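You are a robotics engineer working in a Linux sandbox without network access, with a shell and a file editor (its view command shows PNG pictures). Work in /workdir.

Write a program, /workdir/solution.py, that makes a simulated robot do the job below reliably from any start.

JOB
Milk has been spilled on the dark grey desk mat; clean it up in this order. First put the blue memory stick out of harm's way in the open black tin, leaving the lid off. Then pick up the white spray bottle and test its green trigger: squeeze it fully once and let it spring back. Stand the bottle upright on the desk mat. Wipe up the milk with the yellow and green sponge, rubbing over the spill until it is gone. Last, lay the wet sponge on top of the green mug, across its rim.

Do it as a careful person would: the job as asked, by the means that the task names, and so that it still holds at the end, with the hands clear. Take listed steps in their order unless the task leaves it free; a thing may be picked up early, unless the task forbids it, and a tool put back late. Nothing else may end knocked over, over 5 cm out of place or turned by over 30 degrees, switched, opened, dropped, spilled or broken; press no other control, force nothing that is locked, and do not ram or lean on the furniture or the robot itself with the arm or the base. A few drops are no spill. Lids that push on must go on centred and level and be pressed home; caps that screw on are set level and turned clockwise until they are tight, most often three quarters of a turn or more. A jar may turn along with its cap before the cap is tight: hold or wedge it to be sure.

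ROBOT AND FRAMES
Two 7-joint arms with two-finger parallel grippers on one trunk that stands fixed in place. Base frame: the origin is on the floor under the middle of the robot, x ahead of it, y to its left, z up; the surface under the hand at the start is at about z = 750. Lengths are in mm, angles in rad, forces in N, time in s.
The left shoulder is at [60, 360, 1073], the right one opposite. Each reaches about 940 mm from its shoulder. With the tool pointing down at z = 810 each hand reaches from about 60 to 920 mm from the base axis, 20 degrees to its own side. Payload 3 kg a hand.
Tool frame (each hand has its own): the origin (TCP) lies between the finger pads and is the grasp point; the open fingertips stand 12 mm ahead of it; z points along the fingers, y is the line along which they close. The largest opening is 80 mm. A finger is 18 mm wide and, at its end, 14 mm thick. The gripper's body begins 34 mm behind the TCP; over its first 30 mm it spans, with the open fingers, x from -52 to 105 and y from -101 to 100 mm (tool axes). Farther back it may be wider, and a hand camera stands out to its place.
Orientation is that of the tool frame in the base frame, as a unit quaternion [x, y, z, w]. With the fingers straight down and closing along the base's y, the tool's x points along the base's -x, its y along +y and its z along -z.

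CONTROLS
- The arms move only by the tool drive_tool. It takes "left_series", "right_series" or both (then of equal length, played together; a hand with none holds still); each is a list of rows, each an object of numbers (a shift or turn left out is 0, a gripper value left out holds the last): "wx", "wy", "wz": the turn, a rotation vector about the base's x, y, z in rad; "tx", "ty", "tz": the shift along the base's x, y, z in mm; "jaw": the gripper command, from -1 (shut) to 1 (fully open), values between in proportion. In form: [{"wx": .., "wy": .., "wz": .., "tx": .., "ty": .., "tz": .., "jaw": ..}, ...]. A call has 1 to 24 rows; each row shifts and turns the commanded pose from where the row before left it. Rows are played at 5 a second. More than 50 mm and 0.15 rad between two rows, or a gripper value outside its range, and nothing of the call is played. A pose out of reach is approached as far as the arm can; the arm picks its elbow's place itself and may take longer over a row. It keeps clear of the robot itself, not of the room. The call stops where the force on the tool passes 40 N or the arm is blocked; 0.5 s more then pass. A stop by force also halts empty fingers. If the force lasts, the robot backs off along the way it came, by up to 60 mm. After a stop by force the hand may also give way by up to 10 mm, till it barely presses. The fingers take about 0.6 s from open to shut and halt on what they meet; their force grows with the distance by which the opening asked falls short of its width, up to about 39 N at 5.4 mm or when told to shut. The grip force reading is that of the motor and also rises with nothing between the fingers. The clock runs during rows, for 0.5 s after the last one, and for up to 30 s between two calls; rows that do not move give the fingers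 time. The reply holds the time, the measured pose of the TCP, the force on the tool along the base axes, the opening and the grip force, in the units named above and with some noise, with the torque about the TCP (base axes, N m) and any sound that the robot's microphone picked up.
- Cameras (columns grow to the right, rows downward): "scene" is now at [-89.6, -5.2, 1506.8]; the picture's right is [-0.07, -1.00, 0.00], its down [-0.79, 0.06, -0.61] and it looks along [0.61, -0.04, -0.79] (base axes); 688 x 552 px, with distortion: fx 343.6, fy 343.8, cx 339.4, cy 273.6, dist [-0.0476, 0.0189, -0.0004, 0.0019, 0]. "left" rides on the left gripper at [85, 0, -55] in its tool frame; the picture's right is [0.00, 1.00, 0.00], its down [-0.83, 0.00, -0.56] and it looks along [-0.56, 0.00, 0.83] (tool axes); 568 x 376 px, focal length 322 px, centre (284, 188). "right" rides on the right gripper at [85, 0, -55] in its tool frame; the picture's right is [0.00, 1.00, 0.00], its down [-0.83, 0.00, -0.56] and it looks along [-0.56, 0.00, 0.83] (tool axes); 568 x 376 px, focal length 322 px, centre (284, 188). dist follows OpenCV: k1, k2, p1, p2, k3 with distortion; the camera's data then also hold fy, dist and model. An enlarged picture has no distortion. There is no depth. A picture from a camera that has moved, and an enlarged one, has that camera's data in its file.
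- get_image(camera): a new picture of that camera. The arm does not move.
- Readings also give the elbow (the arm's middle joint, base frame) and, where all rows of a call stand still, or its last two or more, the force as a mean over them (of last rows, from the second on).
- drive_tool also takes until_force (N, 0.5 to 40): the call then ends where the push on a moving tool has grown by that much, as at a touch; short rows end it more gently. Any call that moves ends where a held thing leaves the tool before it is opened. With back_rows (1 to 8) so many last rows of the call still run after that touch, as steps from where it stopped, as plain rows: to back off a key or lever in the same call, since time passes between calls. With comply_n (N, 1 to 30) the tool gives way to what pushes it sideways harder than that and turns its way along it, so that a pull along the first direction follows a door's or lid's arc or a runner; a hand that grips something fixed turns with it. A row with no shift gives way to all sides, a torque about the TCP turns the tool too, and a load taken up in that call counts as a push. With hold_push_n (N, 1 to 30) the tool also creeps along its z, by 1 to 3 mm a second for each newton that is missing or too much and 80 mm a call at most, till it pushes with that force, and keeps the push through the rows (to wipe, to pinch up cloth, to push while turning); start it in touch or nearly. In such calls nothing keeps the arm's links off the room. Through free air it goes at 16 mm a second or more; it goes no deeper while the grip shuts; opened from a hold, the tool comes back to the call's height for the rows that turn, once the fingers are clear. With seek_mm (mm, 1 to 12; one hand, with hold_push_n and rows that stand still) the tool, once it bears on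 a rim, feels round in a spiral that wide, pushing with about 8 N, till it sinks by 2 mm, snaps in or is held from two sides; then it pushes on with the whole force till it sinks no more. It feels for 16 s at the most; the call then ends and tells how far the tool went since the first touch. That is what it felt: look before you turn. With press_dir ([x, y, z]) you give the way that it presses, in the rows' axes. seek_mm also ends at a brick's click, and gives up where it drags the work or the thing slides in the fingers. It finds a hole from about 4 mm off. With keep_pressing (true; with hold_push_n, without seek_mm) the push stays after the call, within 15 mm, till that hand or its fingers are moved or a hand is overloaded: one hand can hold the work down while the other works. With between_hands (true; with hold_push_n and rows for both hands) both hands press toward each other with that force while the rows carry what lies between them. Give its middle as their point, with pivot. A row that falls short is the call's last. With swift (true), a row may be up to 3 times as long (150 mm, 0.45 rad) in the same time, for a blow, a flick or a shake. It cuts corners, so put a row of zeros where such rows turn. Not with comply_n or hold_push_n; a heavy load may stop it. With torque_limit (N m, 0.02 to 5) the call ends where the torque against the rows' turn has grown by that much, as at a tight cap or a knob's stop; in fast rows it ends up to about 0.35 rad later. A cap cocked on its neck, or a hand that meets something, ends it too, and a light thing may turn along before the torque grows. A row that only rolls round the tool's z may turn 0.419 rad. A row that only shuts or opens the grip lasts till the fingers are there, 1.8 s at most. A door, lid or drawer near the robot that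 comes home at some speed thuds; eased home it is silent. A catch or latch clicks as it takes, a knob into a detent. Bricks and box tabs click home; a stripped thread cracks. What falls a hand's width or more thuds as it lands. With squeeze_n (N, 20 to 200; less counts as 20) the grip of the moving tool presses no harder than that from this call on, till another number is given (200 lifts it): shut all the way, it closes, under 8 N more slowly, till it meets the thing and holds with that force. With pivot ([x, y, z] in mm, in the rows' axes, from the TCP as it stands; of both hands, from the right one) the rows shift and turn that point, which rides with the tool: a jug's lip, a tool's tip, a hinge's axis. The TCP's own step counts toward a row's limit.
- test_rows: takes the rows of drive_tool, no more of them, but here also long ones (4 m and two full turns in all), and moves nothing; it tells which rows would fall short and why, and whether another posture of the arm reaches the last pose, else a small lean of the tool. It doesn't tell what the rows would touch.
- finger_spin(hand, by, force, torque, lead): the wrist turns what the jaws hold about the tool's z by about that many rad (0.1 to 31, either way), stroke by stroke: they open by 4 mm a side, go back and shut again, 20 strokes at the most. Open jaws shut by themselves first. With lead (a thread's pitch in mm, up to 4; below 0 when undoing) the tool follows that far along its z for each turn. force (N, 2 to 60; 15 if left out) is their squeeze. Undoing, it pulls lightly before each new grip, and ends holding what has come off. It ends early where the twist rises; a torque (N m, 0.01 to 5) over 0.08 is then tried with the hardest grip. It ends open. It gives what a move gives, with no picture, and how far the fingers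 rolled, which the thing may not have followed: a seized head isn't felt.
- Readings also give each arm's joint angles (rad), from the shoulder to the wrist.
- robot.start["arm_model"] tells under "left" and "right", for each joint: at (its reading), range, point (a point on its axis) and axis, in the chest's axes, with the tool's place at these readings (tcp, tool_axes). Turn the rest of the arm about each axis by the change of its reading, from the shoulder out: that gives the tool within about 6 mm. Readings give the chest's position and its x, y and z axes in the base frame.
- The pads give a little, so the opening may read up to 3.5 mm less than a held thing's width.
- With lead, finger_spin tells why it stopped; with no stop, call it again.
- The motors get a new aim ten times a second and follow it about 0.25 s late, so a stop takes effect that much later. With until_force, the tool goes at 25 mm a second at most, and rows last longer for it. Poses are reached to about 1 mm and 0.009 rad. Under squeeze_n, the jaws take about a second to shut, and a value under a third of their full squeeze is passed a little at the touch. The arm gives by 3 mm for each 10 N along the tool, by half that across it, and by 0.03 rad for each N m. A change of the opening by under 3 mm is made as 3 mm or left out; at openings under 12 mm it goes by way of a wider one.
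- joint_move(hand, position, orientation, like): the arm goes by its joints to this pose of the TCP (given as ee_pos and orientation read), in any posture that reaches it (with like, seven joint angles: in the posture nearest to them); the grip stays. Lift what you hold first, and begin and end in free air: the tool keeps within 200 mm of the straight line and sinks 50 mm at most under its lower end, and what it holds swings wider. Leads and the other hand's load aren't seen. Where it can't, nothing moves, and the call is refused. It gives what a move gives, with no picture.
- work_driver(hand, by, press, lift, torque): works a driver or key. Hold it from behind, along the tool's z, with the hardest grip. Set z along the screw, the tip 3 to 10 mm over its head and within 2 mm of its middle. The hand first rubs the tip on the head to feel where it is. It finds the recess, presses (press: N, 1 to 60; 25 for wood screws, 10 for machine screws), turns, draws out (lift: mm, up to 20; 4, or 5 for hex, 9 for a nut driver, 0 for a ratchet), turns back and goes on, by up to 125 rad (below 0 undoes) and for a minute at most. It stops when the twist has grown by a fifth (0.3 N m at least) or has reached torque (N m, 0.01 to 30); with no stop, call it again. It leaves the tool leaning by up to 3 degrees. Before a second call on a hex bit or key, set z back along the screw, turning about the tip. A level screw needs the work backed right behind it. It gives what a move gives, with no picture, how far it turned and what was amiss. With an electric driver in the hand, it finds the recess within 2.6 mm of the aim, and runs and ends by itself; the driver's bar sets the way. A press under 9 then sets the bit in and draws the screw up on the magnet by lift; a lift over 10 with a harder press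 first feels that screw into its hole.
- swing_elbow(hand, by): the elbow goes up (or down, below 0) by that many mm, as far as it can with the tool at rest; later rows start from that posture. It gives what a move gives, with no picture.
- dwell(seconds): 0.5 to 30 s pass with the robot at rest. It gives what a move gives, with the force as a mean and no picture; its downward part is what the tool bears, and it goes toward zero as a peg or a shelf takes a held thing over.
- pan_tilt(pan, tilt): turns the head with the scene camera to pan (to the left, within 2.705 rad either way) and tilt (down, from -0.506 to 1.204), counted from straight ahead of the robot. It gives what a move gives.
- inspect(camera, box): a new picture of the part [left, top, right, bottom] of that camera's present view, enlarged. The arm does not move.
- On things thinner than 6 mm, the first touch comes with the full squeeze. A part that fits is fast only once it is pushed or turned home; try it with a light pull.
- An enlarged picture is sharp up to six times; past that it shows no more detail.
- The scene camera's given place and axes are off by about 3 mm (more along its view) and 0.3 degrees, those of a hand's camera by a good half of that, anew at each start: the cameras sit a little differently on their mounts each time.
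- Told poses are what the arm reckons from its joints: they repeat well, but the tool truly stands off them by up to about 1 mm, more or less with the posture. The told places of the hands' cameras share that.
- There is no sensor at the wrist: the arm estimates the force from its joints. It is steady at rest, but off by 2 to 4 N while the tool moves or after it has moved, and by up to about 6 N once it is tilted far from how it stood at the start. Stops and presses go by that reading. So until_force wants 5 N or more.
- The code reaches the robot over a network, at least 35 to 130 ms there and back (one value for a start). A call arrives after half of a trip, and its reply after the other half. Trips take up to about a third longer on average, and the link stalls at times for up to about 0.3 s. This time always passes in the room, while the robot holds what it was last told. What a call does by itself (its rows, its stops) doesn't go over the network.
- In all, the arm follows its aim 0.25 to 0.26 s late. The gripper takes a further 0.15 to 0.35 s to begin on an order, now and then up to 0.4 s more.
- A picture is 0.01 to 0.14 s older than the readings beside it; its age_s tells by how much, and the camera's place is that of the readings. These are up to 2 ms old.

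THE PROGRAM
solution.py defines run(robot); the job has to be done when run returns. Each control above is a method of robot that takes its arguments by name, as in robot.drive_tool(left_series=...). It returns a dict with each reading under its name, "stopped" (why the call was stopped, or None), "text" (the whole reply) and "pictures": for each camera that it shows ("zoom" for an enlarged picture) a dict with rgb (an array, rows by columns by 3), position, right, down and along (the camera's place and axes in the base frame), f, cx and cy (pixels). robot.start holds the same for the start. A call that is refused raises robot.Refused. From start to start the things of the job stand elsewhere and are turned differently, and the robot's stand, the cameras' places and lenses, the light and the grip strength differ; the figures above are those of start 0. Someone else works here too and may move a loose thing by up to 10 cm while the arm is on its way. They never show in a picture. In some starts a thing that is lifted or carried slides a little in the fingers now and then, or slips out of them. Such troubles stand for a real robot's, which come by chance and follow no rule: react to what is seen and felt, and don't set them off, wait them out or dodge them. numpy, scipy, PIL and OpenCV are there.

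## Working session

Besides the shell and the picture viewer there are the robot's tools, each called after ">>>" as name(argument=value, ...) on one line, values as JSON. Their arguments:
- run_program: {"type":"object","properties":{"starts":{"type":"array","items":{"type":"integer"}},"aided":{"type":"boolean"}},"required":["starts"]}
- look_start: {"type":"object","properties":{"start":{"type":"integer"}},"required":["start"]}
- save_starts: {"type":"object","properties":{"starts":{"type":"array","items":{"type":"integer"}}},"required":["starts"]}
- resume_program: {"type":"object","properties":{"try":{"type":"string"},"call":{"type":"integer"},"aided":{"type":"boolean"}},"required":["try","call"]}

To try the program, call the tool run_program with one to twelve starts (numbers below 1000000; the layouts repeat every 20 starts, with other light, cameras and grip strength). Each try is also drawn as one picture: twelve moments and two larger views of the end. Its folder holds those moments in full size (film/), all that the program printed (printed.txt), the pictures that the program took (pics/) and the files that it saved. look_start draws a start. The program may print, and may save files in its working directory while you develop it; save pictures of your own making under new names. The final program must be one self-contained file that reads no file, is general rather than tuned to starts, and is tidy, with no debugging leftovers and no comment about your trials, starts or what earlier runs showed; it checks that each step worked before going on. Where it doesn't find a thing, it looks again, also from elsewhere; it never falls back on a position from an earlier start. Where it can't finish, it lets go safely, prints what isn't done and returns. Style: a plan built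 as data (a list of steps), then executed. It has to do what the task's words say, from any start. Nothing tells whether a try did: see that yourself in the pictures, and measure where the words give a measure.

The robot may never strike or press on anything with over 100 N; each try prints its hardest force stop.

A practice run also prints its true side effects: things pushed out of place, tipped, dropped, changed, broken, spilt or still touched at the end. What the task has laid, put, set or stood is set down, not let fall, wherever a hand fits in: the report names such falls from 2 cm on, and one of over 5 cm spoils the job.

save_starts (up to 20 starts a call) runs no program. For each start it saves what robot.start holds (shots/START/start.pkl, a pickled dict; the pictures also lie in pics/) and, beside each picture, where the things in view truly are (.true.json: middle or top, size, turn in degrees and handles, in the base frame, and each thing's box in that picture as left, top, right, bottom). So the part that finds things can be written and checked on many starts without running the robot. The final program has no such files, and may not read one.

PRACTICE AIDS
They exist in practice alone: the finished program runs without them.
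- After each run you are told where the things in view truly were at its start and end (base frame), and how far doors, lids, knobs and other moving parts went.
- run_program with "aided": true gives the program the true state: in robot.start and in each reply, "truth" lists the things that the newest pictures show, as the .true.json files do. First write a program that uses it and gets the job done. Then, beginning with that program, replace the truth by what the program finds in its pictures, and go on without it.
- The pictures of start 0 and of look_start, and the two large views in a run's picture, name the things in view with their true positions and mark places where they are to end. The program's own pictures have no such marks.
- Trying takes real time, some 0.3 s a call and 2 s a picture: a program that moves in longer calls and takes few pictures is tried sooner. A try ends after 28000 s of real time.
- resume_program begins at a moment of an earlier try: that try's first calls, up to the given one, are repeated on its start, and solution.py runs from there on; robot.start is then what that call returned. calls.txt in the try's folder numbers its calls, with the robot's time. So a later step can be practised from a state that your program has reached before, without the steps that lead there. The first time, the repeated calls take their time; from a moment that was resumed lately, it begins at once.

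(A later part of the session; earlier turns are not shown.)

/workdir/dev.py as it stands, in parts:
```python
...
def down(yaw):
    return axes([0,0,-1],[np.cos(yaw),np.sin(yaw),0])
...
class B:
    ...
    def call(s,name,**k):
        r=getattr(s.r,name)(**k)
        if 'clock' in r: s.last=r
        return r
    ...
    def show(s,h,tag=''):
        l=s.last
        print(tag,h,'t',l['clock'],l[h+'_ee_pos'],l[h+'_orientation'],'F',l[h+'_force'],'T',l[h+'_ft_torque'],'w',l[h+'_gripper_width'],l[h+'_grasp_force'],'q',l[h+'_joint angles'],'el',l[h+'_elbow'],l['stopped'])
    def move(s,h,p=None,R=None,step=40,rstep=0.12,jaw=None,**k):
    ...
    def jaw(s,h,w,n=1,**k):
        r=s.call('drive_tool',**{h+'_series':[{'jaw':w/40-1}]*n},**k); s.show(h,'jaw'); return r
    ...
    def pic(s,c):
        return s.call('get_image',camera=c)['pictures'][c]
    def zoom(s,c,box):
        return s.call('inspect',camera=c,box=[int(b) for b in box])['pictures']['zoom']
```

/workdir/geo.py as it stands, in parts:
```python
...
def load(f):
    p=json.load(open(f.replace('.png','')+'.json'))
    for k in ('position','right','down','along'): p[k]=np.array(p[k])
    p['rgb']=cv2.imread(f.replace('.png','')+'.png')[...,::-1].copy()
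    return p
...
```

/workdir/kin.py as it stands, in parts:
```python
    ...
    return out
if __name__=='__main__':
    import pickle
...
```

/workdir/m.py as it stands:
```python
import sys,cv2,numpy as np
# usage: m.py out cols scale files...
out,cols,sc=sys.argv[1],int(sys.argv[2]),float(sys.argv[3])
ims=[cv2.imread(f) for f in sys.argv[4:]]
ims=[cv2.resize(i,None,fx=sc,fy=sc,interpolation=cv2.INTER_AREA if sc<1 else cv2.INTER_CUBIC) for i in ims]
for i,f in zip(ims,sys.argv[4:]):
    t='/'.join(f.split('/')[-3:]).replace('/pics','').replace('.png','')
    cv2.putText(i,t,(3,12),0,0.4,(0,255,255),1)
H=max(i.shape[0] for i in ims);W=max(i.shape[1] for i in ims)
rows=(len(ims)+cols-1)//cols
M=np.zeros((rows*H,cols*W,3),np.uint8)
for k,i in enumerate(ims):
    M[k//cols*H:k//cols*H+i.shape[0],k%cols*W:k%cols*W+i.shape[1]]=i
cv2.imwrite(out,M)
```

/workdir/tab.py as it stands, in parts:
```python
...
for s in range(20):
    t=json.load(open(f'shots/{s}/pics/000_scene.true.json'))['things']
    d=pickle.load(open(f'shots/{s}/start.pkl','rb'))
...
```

View /workdir/viz/a.png

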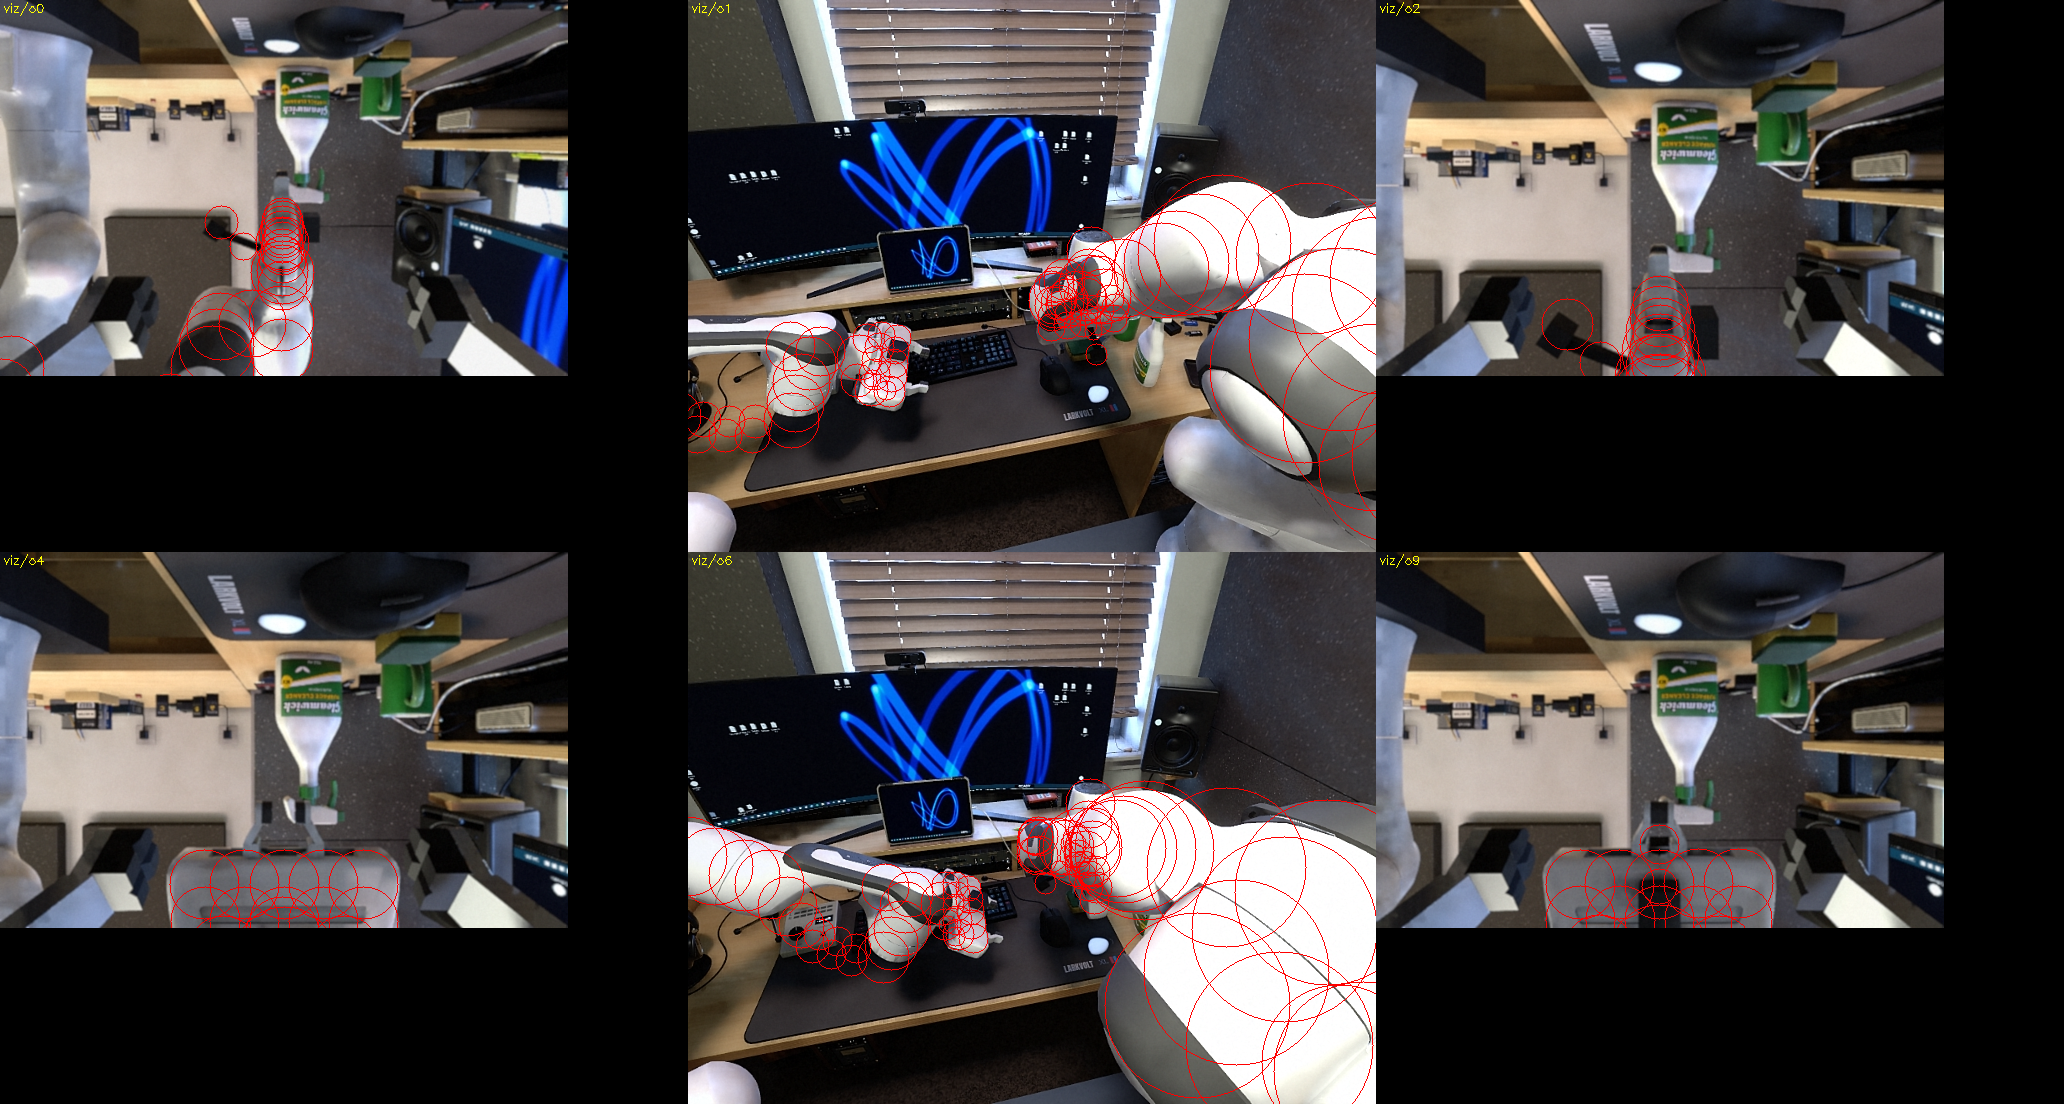

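View /workdir/viz/b.png

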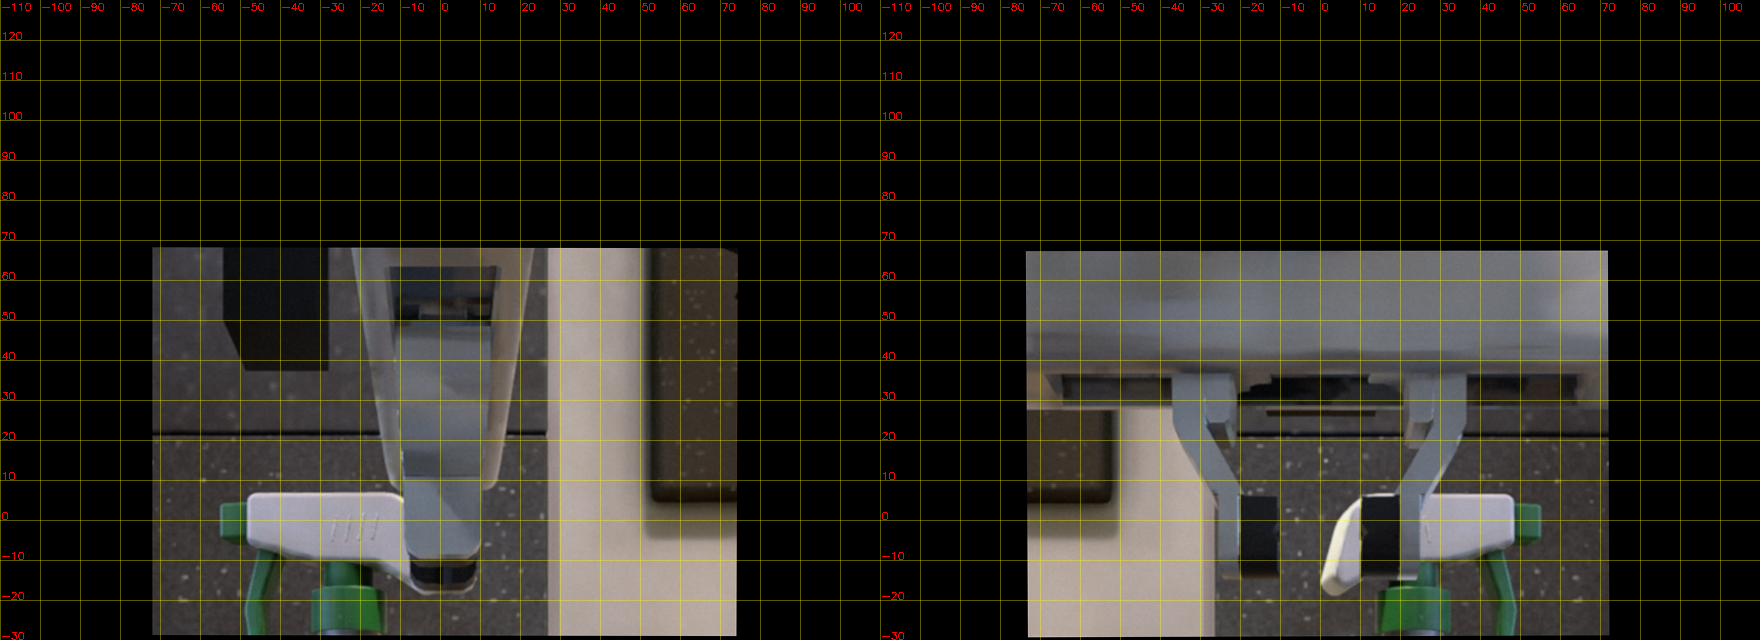

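```bash
cd /workdir; cat > arm.py <<'E'
import numpy as np
from scipy.spatial.transform import Rotation
SHOULDER = np.array([60.0, -360.0, 1073.0])
LINKS = [(0, 0, 0), (0, 0, -1), (0, 316, 1), (82.5, 0, 1), (-82.5, 384, -1), (0, 0, 1), (88, 0, 1)]
SENSE = np.array([1, 1, 1, -1, 1, -1, 1.0])
ZERO = np.array([0, 0, 0, 0, 0, np.pi, np.pi])
FLANGE_TO_TCP = 207.0
LOW = np.array([-2.862, -1.728, -2.862, 0.105, -2.862, -0.576, -3.648])
HIGH = np.array([2.862, 1.728, 2.862, 3.037, 2.862, 3.124, 2.077])
MIRROR = np.array([1.0, -1.0, 1.0, 1.0])

def link_frames(hand, q):
    angle = np.asarray(q, float) * SENSE + ZERO
    frame = np.eye(4); frame[:3, 3] = SHOULDER
    frames = []
    for i, (a, d, twist) in enumerate(LINKS):
        c, s = np.cos(angle[..., i]), np.sin(angle[..., i])
        flat = 1 - abs(twist)
        step = np.zeros(c.shape + (4, 4))
        step[..., 0, 0], step[..., 0, 1], step[..., 0, 3] = c, -s, a
        step[..., 1, 0], step[..., 1, 1], step[..., 1, 2], step[..., 1, 3] = s * flat, c * flat, -twist, -d * twist
        step[..., 2, 0], step[..., 2, 1], step[..., 2, 2], step[..., 2, 3] = s * twist, c * twist, flat, d * flat
        step[..., 3, 3] = 1
        frame = frame @ step
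        frames.append(frame)
    frame[..., :3, 3] += FLANGE_TO_TCP * frame[..., :3, 2]
    frames = np.stack(frames, -3)
    return frames * np.outer(MIRROR, MIRROR) if hand == 'left' else frames
E
cat > solution.py <<'E'
import sys,os
sys.path.insert(0,'/workdir')
from dev import *
from arm import *
def run(robot):
    b=B(robot)
    q=np.array([0.3,-0.1,0.5,2.0,0.4,1.2,-1.5])
    print(b.last['left_joint angles'],link_frames('left',b.last['left_joint angles'])[6])
    for q in ([-0.6,-0.3,0.5,2.3,0.4,1.2,-1.8],):
        T=link_frames('left',q)[6]; print(q,T[:3,3])
        r=b.call('joint_move',hand='left',position=T[:3,3].tolist(),orientation=Rot.from_matrix(T[:3,:3]).as_quat().tolist(),like=list(q))
        b.show('left'); print(r['text'][-400:])
E
```

```text
(no output)
```

>>> run_program(starts=[0], aided=true)

```text
start 0: the program ran to its end; ended at 4 s after 1 calls; force stops 0; side effects: desk sponge was laid on the spill, not wiped over it; picture: runs/006_start0/film.png
truly, at the start (base frame, mm): memory stick middle [648.0, -717.0, 754.0], turned 165.0 degrees; tin middle [450.0, -616.0, 758.0], turned -18.0 degrees; spray bottle middle [493.0, -474.0, 885.0], turned 167.0 degrees; spray bottle trigger middle [529.0, -482.0, 975.0], turned to -0.0 degrees (shut 0.0, open 20.0); desk mat middle [554.0, 64.0, 752.0], turned -90.0 degrees; sponge middle [600.0, -330.0, 770.0]; mug middle [648.0, -465.0, 797.0], turned 97.0 degrees; tablet middle [835.0, 95.0, 1000.0], turned -90.0 degrees; curved monitor middle [881.0, 104.0, 1142.0], turned -90.0 degrees; battery pack middle [240.0, -920.0, 785.0], turned 173.0 degrees; number pad one key middle [615.0, -48.0, 777.0], slid to -0.0 (shut 0.0, open 4.0); right arrow key middle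 [594.0, -26.0, 777.0], slid to -0.0 (shut 0.0, open 4.0); number pad zero key middle [597.0, -59.0, 777.0], slid to -0.0 (shut 0.0, open 4.0); number pad two key middle [617.0, -67.0, 777.0], slid to -0.0 (shut 0.0, open 4.0); number pad four key middle [634.0, -46.0, 777.0], slid to -0.0 (shut 0.0, open 4.0); down arrow key middle [592.0, -7.0, 777.0], slid to -0.0 (shut 0.0, open 4.0)
truly, at the end (base frame, mm): memory stick middle [648.0, -717.0, 754.0], turned 165.0 degrees; tin middle [450.0, -616.0, 758.0], turned -18.0 degrees; spray bottle middle [493.0, -474.0, 885.0], turned 167.0 degrees; spray bottle trigger middle [529.0, -482.0, 975.0], turned to -0.0 degrees (shut 0.0, open 20.0); desk mat middle [554.0, 64.0, 752.0], turned -90.0 degrees; sponge middle [600.0, -330.0, 770.0]; mug middle [648.0, -465.0, 797.0], turned 97.0 degrees; shotgun microphone middle [676.0, 524.0, 906.0], turned -90.0 degrees; battery pack middle [240.0, -920.0, 785.0], turned 173.0 degrees; control key middle [564.0, 299.0, 777.0], slid to -0.0 (shut 0.0, open 4.0); system key middle [567.0, 275.0, 777.0], slid to -0.0 (shut 0.0, open 4.0); shift key middle [584.0, 291.0, 777.0], slid to -0.0 (shut 0.0, open 4.0); caps lock key middle [603.0, 298.0, 777.0], slid to -0.0 (shut 0.0, open 4.0); alt key middle [569.0, 251.0, 777.0], slid to -0.0 (shut 0.0, open 4.0); volume knob middle [610.0, 462.0, 793.0], turned to 135.0 degrees (shut 0.0, open 270.0); letter z key middle [587.0, 260.0, 777.0], slid to -0.0 (shut 0.0, open 4.0)
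truly, parts that move: spray bottle trigger turns from 0 (shut) to 20 (open) degrees: -0 at the start, -0 to -0 on the way, -0 at the end; number pad one key slides from 0 (shut) to 4 (open) mm: -0 at the start, -0 to -0 on the way, -0 at the end; right arrow key slides from 0 (shut) to 4 (open) mm: -0 at the start, -0 to -0 on the way, -0 at the end; number pad zero key slides from 0 (shut) to 4 (open) mm: -0 at the start, -0 to -0 on the way, -0 at the end; number pad two key slides from 0 (shut) to 4 (open) mm: -0 at the start, -0 to -0 on the way, -0 at the end; number pad four key slides from 0 (shut) to 4 (open) mm: -0 at the start, -0 to -0 on the way, -0 at the end; down arrow key slides from 0 (shut) to 4 (open) mm: -0 at the start, -0 to -0 on the way, -0 at the end; control key slides from 0 (shut) to 4 (open) mm: -0 at the start, -0 to -0 on the way, -0 at the end
[0.529, 0.387, 0.131, 1.471, -0.052, 1.286, 0.665] [[  -1.      -0.       0.001  603.294]
 [  -0.       1.      -0.     -40.355]
 [  -0.001   -0.      -1.    1099.398]
 [   0.      -0.       0.       1.   ]]
[-0.6, -0.3, 0.5, 2.3, 0.4, 1.2, -1.8] [ 515.765  348.321 1089.381]
 left t 4.1 [515.5, 348.4, 1089.5] [0.681, 0.722, -0.097, 0.07] F [1.3, -0.9, 0.5] T [0.11, 0.1, -0.11] w 80.0 0.0 q [-0.585, -0.298, 0.485, 2.302, 0.398, 1.199, -1.798] el [62.0, 315.0, 1395.8] None
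_orientation: [0.0, 1.0, 0.0, 0.0]
right_force: [-0.2, -1.5, 1.1]
right_ft_torque: [0.22, 0.01, -0.06]
right_gripper_width: 80.0
right_grasp_force: 0.0
right_joint angles: [-1.016, -0.368, -0.225, 2.515, -0.096, 0.99, -1.173]
right_elbow: [24.0, -337.0, 1397.0]
chest position: [-0.0, -0.1, 1072.9]
chest axes: [[1.0, 0.0001, 0.0], [-0.0001, 1.0, 0.0], [0.0, 0.0, 1.0]]
head pan, tilt: [-0.07, 0.916]
```

```bash
cd /workdir; ls runs/006_start0/film; python3 m.py viz/a.png 4 0.5 runs/006_start0/film/*.png
```

```text
00_0s.png
01_0s.png
02_0s.png
03_0s.png
04_0s.png
05_0s.png
06_4s.png
07_4s.png
08_4s.png
09_4s.png
10_4s.png
11_4s.png
```

View /workdir/viz/a.png

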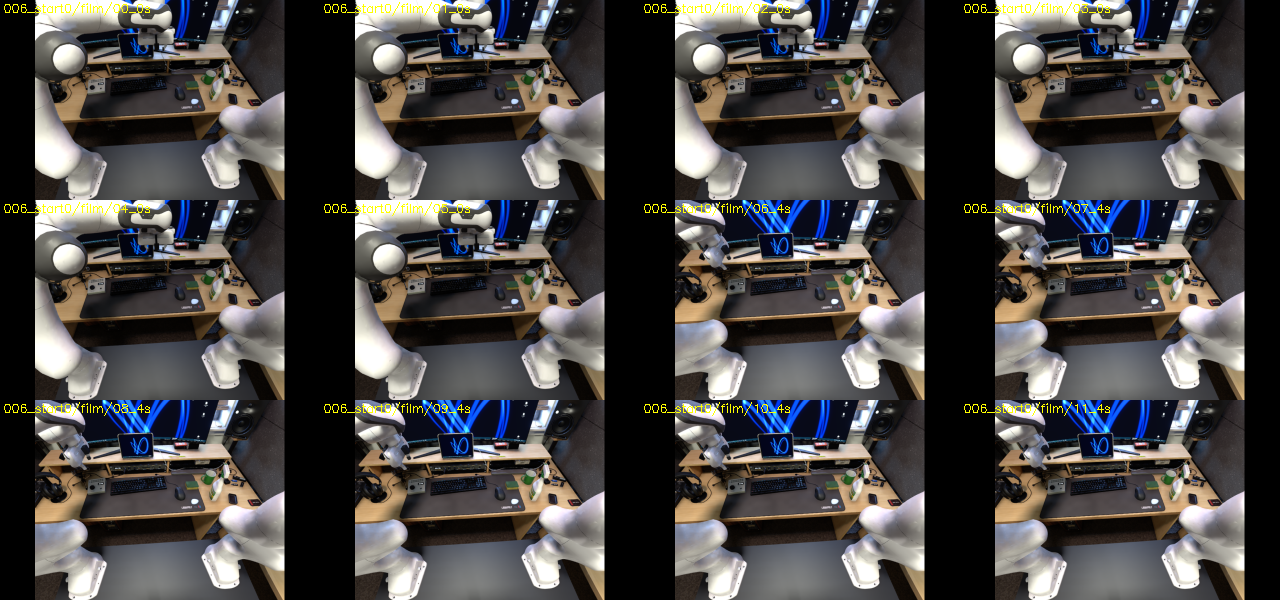

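```bash
cd /workdir; cat >> arm.py <<'E'

# spheres (link, x, y, z, radius); link 6 is the tool frame
SPHERES = np.array(
    [(2, 0, 0, -80, 60), (2, 82, 52, 0, 60), (2, 82, 15, 0, 60), (2, 35, 30, -30, 58),
     (3, 0, 0, 15, 60), (3, 0, 0, 52, 60), (3, -82, 95, 0, 58), (3, -82, 60, 0, 58), (3, -40, 30, 30, 58),
     (4, 0, 0, -250, 56), (4, 0, 0, -215, 56), (4, 0, 35, -180, 50), (4, 0, 68, -150, 42),
     (4, 0, 85, 0, 50), (4, 0, 45, 0, 50),
     (5, 0, 0, 0, 50), (5, 45, 0, 5, 50), (5, 88, -15, 0, 48), (5, 88, 40, 0, 48),
     (6, 0, 0, -128, 47), (6, 0, -55, -122, 32), (6, 0, 55, -122, 32),
     (6, 85, 0, -57, 22), (6, 55, 0, -85, 18), (6, -36, 0, -52, 18), (6, 0, -88, -46, 14), (6, 0, 88, -46, 14)]
    + [(4, x, y, z, 29) for x in (-14, 14) for y, z in ((92, -118), (98, -85), (100, -50))]
    + [(6, 0, y, z, 31) for y in (-72, -36, 0, 36, 72) for z in (-64, -95)], float)

def arm_spheres(hand, q, extra=()):
    table = np.vstack([SPHERES] + [np.r_[6, s] for s in extra])
    local = np.c_[table[:, 1:4], np.ones(len(table))]
    if hand == 'left':
        local[:len(SPHERES), 1] *= -1
    frames = link_frames(hand, q)[..., table[:, 0].astype(int), :3, :]
    return (frames @ local[:, :, None])[..., 0], table[:, 4]

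def finger_spheres(opening):
    return [(0, side * (opening / 2 + out), z, r) for side in (-1, 1) for out, z, r in ((7, 1, 12), (15, -20, 13))]

def box(centre, size, yaw=0.0):
    return np.r_[centre, np.array(size, float) / 2, yaw]

def span(low, high):
    return box(np.add(low, high) / 2, np.subtract(high, low))

def gaps(hand, q, boxes, extra=()):
    centres, radii = arm_spheres(hand, q, extra)
    out = []
    for x, y, z, hx, hy, hz, yaw in boxes:
        dx, dy = centres[..., 0] - x, centres[..., 1] - y
        c, s = np.cos(yaw), np.sin(yaw)
        a, b, h = abs(c * dx + s * dy) - hx, abs(c * dy - s * dx) - hy, abs(centres[..., 2] - z) - hz
        outside = np.sqrt(np.maximum(a, 0) ** 2 + np.maximum(b, 0) ** 2 + np.maximum(h, 0) ** 2)
        out.append((outside + np.minimum(np.maximum(np.maximum(a, b), h), 0) - radii).min(-1))
    return np.stack(out, -1)

def reach(hand, q, pos, rot, rounds=3, frozen=None):
    q = np.array(q, float)
    sense = SENSE * (-1 if hand == 'left' else 1)
    for i in range(rounds + 1):
        frames = link_frames(hand, q)
        tool = frames[..., 6, :3, :]
        twist = np.cross(tool[..., :3], rot, axis=-2).sum(-1) / 2 if np.ndim(rot) == tool.ndim else np.cross(tool[..., :3], np.broadcast_to(rot, tool[..., :3].shape), axis=-2).sum(-1) / 2
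        error = np.concatenate([(pos - tool[..., 3]) / 300, twist], -1)
        if i == rounds:
            break
        axes = frames[..., :3, 2] * sense[:, None]
        if frozen is not None:
            axes[..., frozen, :] = 0
        jac = np.concatenate([np.cross(axes, tool[..., None, :, 3] - frames[..., :3, 3]) / 300, axes], -1)
        step = (jac @ np.linalg.solve(np.swapaxes(jac, -1, -2) @ jac + 1e-4 * np.eye(6), error[..., None]))[..., 0]
        q += step / np.maximum(1, abs(step).max(-1, keepdims=True) / 0.4)
    aligned = (tool[..., :3] * rot).sum((-1, -2)) > 2.9
    return q, aligned & (np.linalg.norm(error, axis=-1) < 0.005) & (q > LOW + 0.08).all(-1) & (q < HIGH - 0.08).all(-1)

def postures(hand, pos, rot, swivels=np.linspace(-1.5, 1.5, 13)):
    """(N,3),(N,3,3) -> q (N,S,7), ok"""
    pos, rot = pos[:, None], rot[:, None]
    own = pos * (MIRROR[:3] if hand == 'left' else 1) - SHOULDER
    q = np.zeros((len(pos), len(swivels), 7)) + (0, 0.3, 0, 2.0, 0, 0.85, 0)
    q[..., 2] = swivels
    q[..., 0] = np.arctan2(own[..., 1], own[..., 0]) - 0.9 * swivels
    tool = link_frames(hand, q)[..., 6, :3, :3]
    roll = np.arctan2((tool[..., 1] * rot[..., 0]).sum(-1) - (tool[..., 0] * rot[..., 1]).sum(-1), (tool[..., 0] * rot[..., 0]).sum(-1) + (tool[..., 1] * rot[..., 1]).sum(-1))
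    q[..., 6] = -roll if hand == 'left' else roll
    q, _ = reach(hand, q, pos, rot, 14, frozen=2)
    middle = (LOW[6] + HIGH[6]) / 2
    q[..., 6] = (q[..., 6] - middle + np.pi) % (2 * np.pi) + middle - np.pi
    return reach(hand, q, pos, rot, 0)
E
cat > t4.py <<'E'
from arm import *
from dev import *
import json,time
def truth(s):
    T={}
    for t in json.load(open(f'shots/{s}/pics/000_scene.true.json'))['things']: T.setdefault(t['name'],t)
    return T
def world(T):
    o=np.r_[np.array(T['desk mat']['centre'][:2])-(554,64),0]
    W={'wall':span(o+(380,-1200,0),o+(1300,-844,2000)),'shelf':span(o+(772,-685,0),o+(1300,900,910)),'screen':span(o+(779,-900,1005),o+(1300,900,1400)),
       'pole':span(o+(870,-850,0),o+(1300,-680,1100)),'plug':span(o+(645,-648,750),o+(765,-618,880))}
    b=T['spray bottle'];a=np.radians(b['yaw']+180);c=np.array(b['centre'][:2]);d=np.array([np.cos(a),np.sin(a)])
    W['body']=box([*(c-2.5*d),815],(106,58,130),a);W['sh']=box([*(c-2.5*d),900],(80,48,40),a);W['head']=box([*(c+6*d),970],(102,34,102),a)
    m=T['mug'];a=np.radians(m['yaw']);W['mug']=box(m['centre'],m['size'],a)
    return W
def tilt(R,pitch,roll): return R@Rot.from_euler('yx',[pitch,roll],degrees=True).as_matrix()
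if __name__=='__main__':
  for s in range(20):
    T=truth(s);W=world(T);names=list(W)
    for what in ('memory stick','tin'):
        t0=time.time()
        t=T[what];p=np.r_[t['centre'][:2],765]
        yaw=np.radians(t['yaw']+(90 if what!='tin' else 0))
        C=[(f,dy,pi,ro) for f in (0,1) for dy in ((0,) if what!='tin' else (0,-20,20)) for pi in (0,-10,10,-20,20) for ro in (0,-10,10)]
        R=np.array([tilt(down(yaw+f*np.pi+np.radians(dy)),pi,ro) for f,dy,pi,ro in C]);P=np.tile(p,(len(C),1))
        q,ok=postures('right',P,R)
        g=gaps('right',q,W.values(),finger_spheres(30))
        c=np.where(ok,g.min(-1),-999)
        def best(sel):
            cc=np.where(np.array([sel(*x) for x in C])[:,None],c,-999);i,j=np.unravel_index(cc.argmax(),c.shape)
            return f'{c[i,j]:.0f} {C[i]} q3={q[i,j,2]:.2f} q7={q[i,j,6]:.1f} {names[g[i,j].argmin()]}'
        print(s,what[:3],'| upright',best(lambda f,dy,pi,ro:dy==pi==ro==0),'| pitch',best(lambda f,dy,pi,ro:dy==ro==0),'| any',best(lambda *a:True),f'{time.time()-t0:.1f}')
E
python3 t4.py
```

```text
0 mem | upright 16 (0, 0, 0, 0) q3=1.00 q7=-1.3 plug | pitch 16 (0, 0, 0, 0) q3=1.00 q7=-1.3 plug | any 19 (0, 0, 0, -10) q3=0.00 q7=-1.8 plug 0.0
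0 tin | upright 16 (0, 0, 0, 0) q3=0.75 q7=-2.7 body | pitch 18 (1, 0, 20, 0) q3=1.25 q7=0.5 body | any 40 (1, -20, 20, -10) q3=0.50 q7=0.1 body 0.1
1 mem | upright 16 (0, 0, 0, 0) q3=0.25 q7=-1.7 plug | pitch 16 (0, 0, 0, 0) q3=0.25 q7=-1.7 plug | any 19 (0, 0, 0, -10) q3=-0.25 q7=-1.9 plug 0.0
1 tin | upright -14 (0, 0, 0, 0) q3=1.25 q7=-2.3 head | pitch 24 (0, 0, -20, 0) q3=-0.75 q7=-3.5 mug | any 38 (0, -20, -20, 10) q3=-0.50 q7=-3.3 head 0.0
2 mem | upright 16 (0, 0, 0, 0) q3=-0.75 q7=-2.3 plug | pitch 16 (0, 0, 0, 0) q3=-0.75 q7=-2.3 plug | any 19 (0, 0, 0, -10) q3=-0.25 q7=-1.9 plug 0.0
2 tin | upright 1 (0, 0, 0, 0) q3=-1.00 q7=1.4 body | pitch 20 (1, 0, 20, 0) q3=-1.00 q7=-1.3 body | any 48 (1, -20, 20, -10) q3=-1.25 q7=-1.3 body 0.1
3 mem | upright 16 (0, 0, 0, 0) q3=1.25 q7=-1.3 plug | pitch 16 (0, 0, 0, 0) q3=1.25 q7=-1.3 plug | any 19 (0, 0, 0, -10) q3=1.25 q7=-1.4 plug 0.0
3 tin | upright -10 (0, 0, 0, 0) q3=0.00 q7=0.4 wall | pitch 9 (0, 0, -20, 0) q3=-0.25 q7=0.6 wall | any 25 (0, -20, -20, 10) q3=0.25 q7=1.5 wall 0.0
4 mem | upright 16 (0, 0, 0, 0) q3=1.00 q7=-1.2 plug | pitch 16 (0, 0, 0, 0) q3=1.00 q7=-1.2 plug | any 19 (0, 0, 0, -10) q3=-0.50 q7=-2.0 plug 0.0
4 tin | upright -28 (0, 0, 0, 0) q3=1.00 q7=-2.8 body | pitch -7 (1, 0, 20, 0) q3=-1.25 q7=-1.1 body | any 19 (0, -20, -20, 10) q3=1.25 q7=-2.6 body 0.0
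5 mem | upright 16 (0, 0, 0, 0) q3=1.00 q7=-1.2 plug | pitch 16 (0, 0, 0, 0) q3=1.00 q7=-1.2 plug | any 19 (0, 0, 0, -10) q3=-0.50 q7=-2.0 plug 0.0
5 tin | upright 51 (1, 0, 0, 0) q3=1.25 q7=-0.7 body | pitch 70 (1, 0, -20, 0) q3=1.00 q7=-1.1 body | any 73 (1, 0, -20, -10) q3=1.25 q7=-1.0 body 0.0
6 mem | upright 16 (0, 0, 0, 0) q3=-1.25 q7=-2.5 plug | pitch 16 (0, 0, 0, 0) q3=-1.25 q7=-2.5 plug | any 19 (0, 0, 0, -10) q3=-1.00 q7=-2.4 plug 0.0
6 tin | upright 22 (0, 0, 0, 0) q3=1.25 q7=-1.7 head | pitch 64 (0, 0, -20, 0) q3=1.25 q7=-1.9 head | any 72 (0, 0, -20, 10) q3=1.25 q7=-2.0 head 0.0
7 mem | upright 16 (0, 0, 0, 0) q3=0.25 q7=-1.7 plug | pitch 16 (0, 0, 0, 0) q3=0.25 q7=-1.7 plug | any 19 (0, 0, 0, -10) q3=-0.75 q7=-2.3 plug 0.0
7 tin | upright 60 (1, 0, 0, 0) q3=1.00 q7=-0.8 body | pitch 77 (1, 0, -20, 0) q3=1.00 q7=-1.2 body | any 77 (1, 0, -20, 0) q3=1.00 q7=-1.2 body 0.0
8 mem | upright 16 (0, 0, 0, 0) q3=-0.75 q7=-2.3 plug | pitch 16 (0, 0, 0, 0) q3=-0.75 q7=-2.3 plug | any 19 (0, 0, 0, -10) q3=-0.25 q7=-1.9 plug 0.0
8 tin | upright 25 (0, 0, 0, 0) q3=1.00 q7=-0.2 body | pitch 43 (0, 0, -20, 0) q3=0.75 q7=-0.6 body | any 72 (0, 20, -20, -10) q3=1.00 q7=-1.0 body 0.1
9 mem | upright 16 (0, 0, 0, 0) q3=-1.25 q7=-2.5 plug | pitch 16 (0, 0, 0, 0) q3=-1.25 q7=-2.5 plug | any 19 (0, 0, 0, -10) q3=-0.75 q7=-2.2 plug 0.0
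9 tin | upright 4 (0, 0, 0, 0) q3=0.25 q7=1.1 wall | pitch 24 (0, 0, -20, 0) q3=1.00 q7=1.9 wall | any 25 (0, 20, -20, 0) q3=1.00 q7=1.6 wall 0.0
10 mem | upright 16 (0, 0, 0, 0) q3=-0.75 q7=-2.3 plug | pitch 16 (0, 0, 0, 0) q3=-0.75 q7=-2.3 plug | any 19 (0, 0, 0, -10) q3=-0.25 q7=-1.9 plug 0.0
10 tin | upright -8 (1, 0, 0, 0) q3=0.50 q7=-2.2 body | pitch 3 (0, 0, 10, 0) q3=1.00 q7=1.0 body | any 16 (1, -20, 0, 10) q3=0.75 q7=-1.7 body 0.0
11 mem | upright 16 (0, 0, 0, 0) q3=-0.75 q7=-2.3 plug | pitch 16 (0, 0, 0, 0) q3=-0.75 q7=-2.3 plug | any 19 (0, 0, 0, -10) q3=-0.25 q7=-1.9 plug 0.0
11 tin | upright 22 (0, 0, 0, 0) q3=1.25 q7=-2.2 head | pitch 35 (0, 0, -10, 0) q3=1.25 q7=-2.3 mug | any 53 (1, 20, 10, -10) q3=1.25 q7=0.4 head 0.1
12 mem | upright 16 (0, 0, 0, 0) q3=-0.75 q7=-2.3 plug | pitch 16 (0, 0, 0, 0) q3=-0.75 q7=-2.3 plug | any 19 (0, 0, 0, -10) q3=-0.25 q7=-1.9 plug 0.0
12 tin | upright 28 (0, 0, 0, 0) q3=1.00 q7=-3.3 body | pitch 40 (0, 0, 20, 0) q3=0.75 q7=-3.5 body | any 64 (1, 20, -20, 0) q3=0.75 q7=-1.1 wall 0.0
13 mem | upright 16 (0, 0, 0, 0) q3=-0.75 q7=-2.3 plug | pitch 16 (0, 0, 0, 0) q3=-0.75 q7=-2.3 plug | any 19 (0, 0, 0, -10) q3=-0.25 q7=-1.9 plug 0.0
13 tin | upright -1 (1, 0, 0, 0) q3=0.25 q7=-1.9 body | pitch 18 (0, 0, 20, 0) q3=1.25 q7=1.5 body | any 46 (1, -20, -20, 10) q3=0.75 q7=-2.4 body 0.0
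14 mem | upright 16 (0, 0, 0, 0) q3=-0.75 q7=-2.3 plug | pitch 16 (0, 0, 0, 0) q3=-0.75 q7=-2.3 plug | any 19 (0, 0, 0, -10) q3=-0.25 q7=-1.9 plug 0.0
14 tin | upright 23 (1, 0, 0, 0) q3=0.25 q7=0.2 body | pitch 35 (0, 0, -20, 0) q3=1.00 q7=-2.6 body | any 65 (1, -20, 20, -10) q3=1.00 q7=0.6 body 0.0
15 mem | upright 16 (0, 0, 0, 0) q3=-0.75 q7=-2.3 plug | pitch 16 (0, 0, 0, 0) q3=-0.75 q7=-2.3 plug | any 19 (0, 0, 0, -10) q3=-0.25 q7=-1.9 plug 0.0
15 tin | upright 38 (0, 0, 0, 0) q3=-0.75 q7=-1.6 head | pitch 56 (0, 0, -20, 0) q3=1.00 q7=-0.2 head | any 72 (0, 20, -20, 0) q3=-0.75 q7=-2.4 head 0.0
16 mem | upright 16 (0, 0, 0, 0) q3=-0.75 q7=-2.3 plug | pitch 16 (0, 0, 0, 0) q3=-0.75 q7=-2.3 plug | any 19 (0, 0, 0, -10) q3=-0.25 q7=-1.9 plug 0.0
16 tin | upright 42 (1, 0, 0, 0) q3=1.00 q7=-0.5 body | pitch 54 (1, 0, -20, 0) q3=0.75 q7=-1.3 head | any 57 (1, 20, -10, -10) q3=1.25 q7=-1.0 body 0.0
17 mem | upright 16 (0, 0, 0, 0) q3=0.25 q7=-1.7 plug | pitch 16 (0, 0, 0, 0) q3=0.25 q7=-1.7 plug | any 19 (0, 0, 0, -10) q3=-0.25 q7=-1.9 plug 0.0
17 tin | upright 0 (1, 0, 0, 0) q3=1.00 q7=-0.2 body | pitch 1 (1, 0, -20, 0) q3=1.25 q7=-0.2 body | any 25 (1, 20, -20, -10) q3=1.00 q7=-0.9 body 0.1
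18 mem | upright 16 (0, 0, 0, 0) q3=0.25 q7=-1.7 plug | pitch 16 (0, 0, 0, 0) q3=0.25 q7=-1.7 plug | any 19 (0, 0, 0, -10) q3=-0.25 q7=-1.9 plug 0.0
18 tin | upright 49 (0, 0, 0, 0) q3=1.00 q7=-2.4 body | pitch 63 (0, 0, -20, 0) q3=1.25 q7=-2.5 head | any 75 (0, -20, 0, 10) q3=1.25 q7=-2.1 body 0.0
19 mem | upright 16 (0, 0, 0, 0) q3=-0.25 q7=-2.0 plug | pitch 16 (0, 0, 0, 0) q3=-0.25 q7=-2.0 plug | any 19 (0, 0, 0, -10) q3=-1.00 q7=-2.4 plug 0.0
19 tin | upright 14 (0, 0, 0, 0) q3=1.00 q7=0.3 body | pitch 35 (0, 0, -20, 0) q3=0.75 q7=-1.1 body | any 47 (0, 20, -20, 10) q3=0.75 q7=-1.5 head 0.0
```

```bash
cd /workdir; cat > t5.py <<'E'
from arm import *
from dev import *
for az in (-90,-75,-60,-45):
  for cam in (-1,1):
    R=axes([np.cos(np.radians(az)),np.sin(np.radians(az)),0],[0,0,cam]);p=np.array([480,-30,1000.])
    rng=np.random.default_rng(0)
    q=rng.uniform(LOW,HIGH,(300,7));q[:,2]=0;q[:,0]=0.5;q[:,1]=0.1;q[:,3]=2.2
    q,ok=reach('left',q,p,R,40,frozen=2)
    print(az,cam,np.unique(np.round(q[ok],2),axis=0))
E
python3 t5.py
```

```text
-90 -1 [[ 0.45  0.22  0.    2.37  1.96  1.34 -2.64]]
-90 1 [[0.45 0.22 0.   2.37 1.96 1.34 0.5 ]]
-75 -1 [[ 0.54  0.14  0.    2.48  2.3   1.21 -2.76]]
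-75 1 [[0.54 0.14 0.   2.48 2.3  1.21 0.38]]
-60 -1 [[ 0.63  0.09  0.    2.53  2.68  1.1  -2.92]]
-60 1 [[0.63 0.09 0.   2.53 2.68 1.1  0.22]]
-45 -1 []
-45 1 []
```

```bash
cd /workdir; cat >> dev.py <<'E'
    def jm(s,h,q):
        from arm import link_frames
        T=link_frames(h,q)[6]
        r=s.call('joint_move',hand=h,position=T[:3,3].tolist(),orientation=Rot.from_matrix(T[:3,:3]).as_quat().tolist(),like=[float(x) for x in q]); s.show(h,'jm'); return r
    def tr(s,*names):
        T=s.truth()
        for n in names:
            t=T.get(n,{}); print('   truth',n,{k:v for k,v in t.items() if k in ('centre','yaw','tilt','now','corners','top_z','foot_top_z')})
E
cat > solution.py <<'E'
import sys,os
sys.path.insert(0,'/workdir')
from dev import *
from arm import *
def run(robot):
    b=B(robot)
    T=b.truth(); t=T['spray bottle']; a=np.radians(t['yaw']+180); d=np.array([np.cos(a),np.sin(a),0])
    neck=np.r_[t['centre'][:2],750]-2.5*d
    b.call('pan_tilt',pan=-0.2,tilt=0.7)
    q,ok=reach('left',[0.45,0.22,0,2.37,1.96,1.34,-2.64],np.array([457,120,1001.]),axes([0,-1,0],[0,0,-1]),20)
    b.jm('left',q)
    b.move('right',[250,-700,1100])
    b.move('right',neck+[0,0,350],down(a+np.pi)); b.pic('right')
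    b.move('right',neck+[0,0,256]); b.pic('right')
    b.jaw('right',0); b.pic('right'); b.tr('spray bottle')
    b.move('right',neck+[0,0,256+60],step=20); b.call('dwell',seconds=0.5); b.show('right'); b.pic('right'); b.tr('spray bottle')
    b.move('right',[470,-30,1006+60],down(np.pi*0+np.pi),step=25); b.pic('scene'); b.tr('spray bottle')
    b.move('right',[470,-30,1010+40],step=20); b.pic('left'); b.tr('spray bottle','spray bottle trigger')
    b.move('left',[483,40,1001]); b.pic('left')
    b.move('left',[483,-30,1001],step=15); b.pic('left'); b.pic('right'); b.zoom('scene',[250,180,430,330]); b.tr('spray bottle','spray bottle trigger')
    x=483
    for w in (68,64,60,56,52,48,44,40):
        if 48<=w<64: x-=2
        b.move('left',[x,-30,1001],jaw=w/40-1); b.call('dwell',seconds=0.5); b.show('left'); b.show('right')
        b.pic('left'); b.tr('spray bottle','spray bottle trigger'); print([l for l in b.last['text'].split('\n') if 'sound' in l])
    b.zoom('scene',[250,180,430,330])
    b.move('left',[483,-30,1001],jaw=1);b.jaw('left',80); b.pic('left'); b.tr('spray bottle','spray bottle trigger')
    b.move('left',[483,100,1001])
    b.move('right',[470,-30,1000],step=5,until_force=6)
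    b.jaw('right',80); b.move('right',[470,-30,1100]); b.pic('scene'); b.tr('spray bottle')
E
```

```text
(no output)
```

>>> run_program(starts=[0], aided=true)

```text
start 0: the program ran to its end; ended at 51 s after 55 calls; force stops 0; side effects: desk sponge was laid on the spill, not wiped over it; picture: runs/007_start0/film.png
truly, at the start (base frame, mm): memory stick middle [648.0, -717.0, 754.0], turned 165.0 degrees; tin middle [450.0, -616.0, 758.0], turned -18.0 degrees; spray bottle middle [493.0, -474.0, 885.0], turned 167.0 degrees; spray bottle trigger middle [529.0, -482.0, 975.0], turned to -0.0 degrees (shut 0.0, open 20.0); desk mat middle [554.0, 64.0, 752.0], turned -90.0 degrees; sponge middle [600.0, -330.0, 770.0]; mug middle [648.0, -465.0, 797.0], turned 97.0 degrees; tablet middle [835.0, 95.0, 1000.0], turned -90.0 degrees; curved monitor middle [881.0, 104.0, 1142.0], turned -90.0 degrees; battery pack middle [240.0, -920.0, 785.0], turned 173.0 degrees; number pad one key middle [615.0, -48.0, 777.0], slid to -0.0 (shut 0.0, open 4.0); right arrow key middle [594.0, -26.0, 777.0], slid to -0.0 (shut 0.0, open 4.0); number pad zero key middle [597.0, -59.0, 777.0], slid to -0.0 (shut 0.0, open 4.0); number pad two key middle [617.0, -67.0, 777.0], slid to -0.0 (shut 0.0, open 4.0); number pad four key middle [634.0, -46.0, 777.0], slid to -0.0 (shut 0.0, open 4.0); down arrow key middle [592.0, -7.0, 777.0], slid to -0.0 (shut 0.0, open 4.0)
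truly, at the end (base frame, mm): memory stick middle [648.0, -717.0, 754.0], turned 165.0 degrees; tin middle [450.0, -616.0, 758.0], turned -18.0 degrees; spray bottle middle [473.0, -30.0, 889.0], turned 180.0 degrees; spray bottle trigger middle [509.0, -31.0, 979.0], turned to -0.0 degrees (shut 0.0, open 20.0); desk mat middle [554.0, 64.0, 752.0], turned -90.0 degrees; sponge middle [600.0, -330.0, 770.0]; mug middle [648.0, -465.0, 797.0], turned 97.0 degrees; second alt key middle [582.0, 109.0, 777.0], slid to -0.0 (shut 0.0, open 4.0); function key middle [584.0, 85.0, 777.0], slid to -0.0 (shut 0.0, open 4.0); menu key middle [586.0, 62.0, 777.0], slid to -0.0 (shut 0.0, open 4.0); full stop key middle [601.0, 109.0, 777.0], slid to -0.0 (shut 0.0, open 4.0); comma key middle [599.0, 127.0, 777.0], slid to -0.0 (shut 0.0, open 4.0); slash key middle [603.0, 90.0, 777.0], slid to -0.0 (shut 0.0, open 4.0); second control key middle [588.0, 38.0, 777.0], slid to -0.0 (shut 0.0, open 4.0); space key middle [575.0, 180.0, 777.0], slid to -0.0 (shut 0.0, open 4.0); letter m key middle [597.0, 146.0, 777.0], slid to -0.0 (shut 0.0, open 4.0)
truly, parts that move: spray bottle trigger turns from 0 (shut) to 20 (open) degrees: -0 at the start, -0 to 20 on the way, -0 at the end; number pad one key slides from 0 (shut) to 4 (open) mm: -0 at the start, -0 to -0 on the way, -0 at the end; right arrow key slides from 0 (shut) to 4 (open) mm: -0 at the start, -0 to -0 on the way, -0 at the end; number pad zero key slides from 0 (shut) to 4 (open) mm: -0 at the start, -0 to -0 on the way, -0 at the end; number pad two key slides from 0 (shut) to 4 (open) mm: -0 at the start, -0 to -0 on the way, -0 at the end; number pad four key slides from 0 (shut) to 4 (open) mm: -0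 at the start, -0 to -0 on the way, -0 at the end; down arrow key slides from 0 (shut) to 4 (open) mm: -0 at the start, -0 to -0 on the way, -0 at the end; second alt key slides from 0 (shut) to 4 (open) mm: -0 at the start, -0 to -0 on the way, -0 at the end
019.0], 'now': 20.0}
[]
move left t 41.1 [475.3, -29.3, 1001.0] [0.494, 0.507, -0.499, 0.5] F [17.2, 11.0, -3.6] T [-0.08, 0.69, -0.01] w 51.7 38.8 q [0.422, 0.204, 0.037, 2.395, 1.979, 1.325, -2.639] el [190.9, 298.0, 1366.0] None
 left t 42.2 [475.3, -29.3, 1001.0] [0.495, 0.507, -0.499, 0.499] F [17.1, 10.9, -3.6] T [-0.08, 0.7, 0.01] w 51.7 38.4 q [0.422, 0.204, 0.037, 2.395, 1.979, 1.325, -2.639] el [190.9, 298.0, 1366.0] None
 right t 42.2 [464.9, -29.2, 1050.9] [0.001, 1.0, -0.002, -0.005] F [-17.8, -4.5, -0.4] T [0.05, 0.24, 0.02] w 23.9 39.0 q [-0.503, -0.117, 1.161, 2.175, 0.127, 1.03, 0.592] el [93.1, -291.9, 1391.1] None
   truth spray bottle {'centre': [467.0, -30.0, 930.0], 'yaw': 180.0, 'tilt': 1, 'foot_top_z': [794.0, 1065.0]}
   truth spray bottle trigger {'centre': [497.0, -30.0, 1019.0], 'now': 20.0}
[]
move left t 43.6 [477.7, -34.5, 1003.1] [0.5, 0.5, -0.5, 0.5] F [2.5, 9.4, -3.1] T [-0.01, 0.22, 0.06] w 79.8 0.8 q [0.426, 0.216, 0.038, 2.375, 1.972, 1.328, -2.641] el [194.3, 295.9, 1363.9] None
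jaw left t 44.4 [477.6, -34.6, 1003.2] [0.5, 0.5, -0.5, 0.5] F [2.4, 9.3, -3.1] T [-0.03, 0.21, 0.07] w 79.8 0.5 q [0.426, 0.215, 0.038, 2.375, 1.972, 1.328, -2.641] el [193.0, 296.0, 1363.9] None
   truth spray bottle {'centre': [473.0, -31.0, 928.0], 'yaw': 180.0, 'tilt': 0, 'foot_top_z': [793.0, 1063.0]}
   truth spray bottle trigger {'centre': [510.0, -31.0, 1019.0], 'now': -0.0}
move left t 45.8 [481.0, 99.5, 1000.4] [0.5, 0.5, -0.499, 0.5] F [1.3, 6.1, -2.0] T [-0.06, 0.13, 0.02] w 79.6 0.0 q [0.248, 0.14, -0.108, 2.501, 1.702, 1.517, -2.641] el [183.0, 338.3, 1375.0] None
move right t 48.4 [469.7, -30.3, 1010.3] [0.003, 1.0, 0.001, 0.0] F [0.5, -1.3, -6.0] T [0.25, 0.12, 0.06] w 23.9 38.7 q [-0.508, 0.016, 1.189, 2.229, -0.017, 0.908, 0.696] el [129.0, -310.9, 1387.9] stopped in row 10 (right hand): the force on the tool changed by as much as was asked; the commanded pose now lies on the row's line, as far along as the tool got
jaw right t 49.9 [470.1, -30.1, 1010.7] [0.003, 1.0, 0.0, 0.0] F [0.7, -1.3, -0.8] T [0.19, 0.05, 0.07] w 80.0 0.0 q [-0.508, 0.017, 1.187, 2.227, -0.019, 0.908, 0.698] el [129.0, -310.9, 1387.9] None
move right t 51.1 [469.3, -29.8, 1099.7] [0.003, 1.0, 0.001, 0.001] F [-0.6, -0.3, -1.3] T [0.04, -0.03, 0.01] w 80.0 0.0 q [-0.466, -0.195, 1.087, 2.093, 0.19, 1.145, 0.541] el [71.0, -284.0, 1390.0] None
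   truth spray bottle {'centre': [473.0, -30.0, 889.0], 'yaw': 180.0, 'tilt': 0, 'foot_top_z': [754.0, 1024.0]}
```

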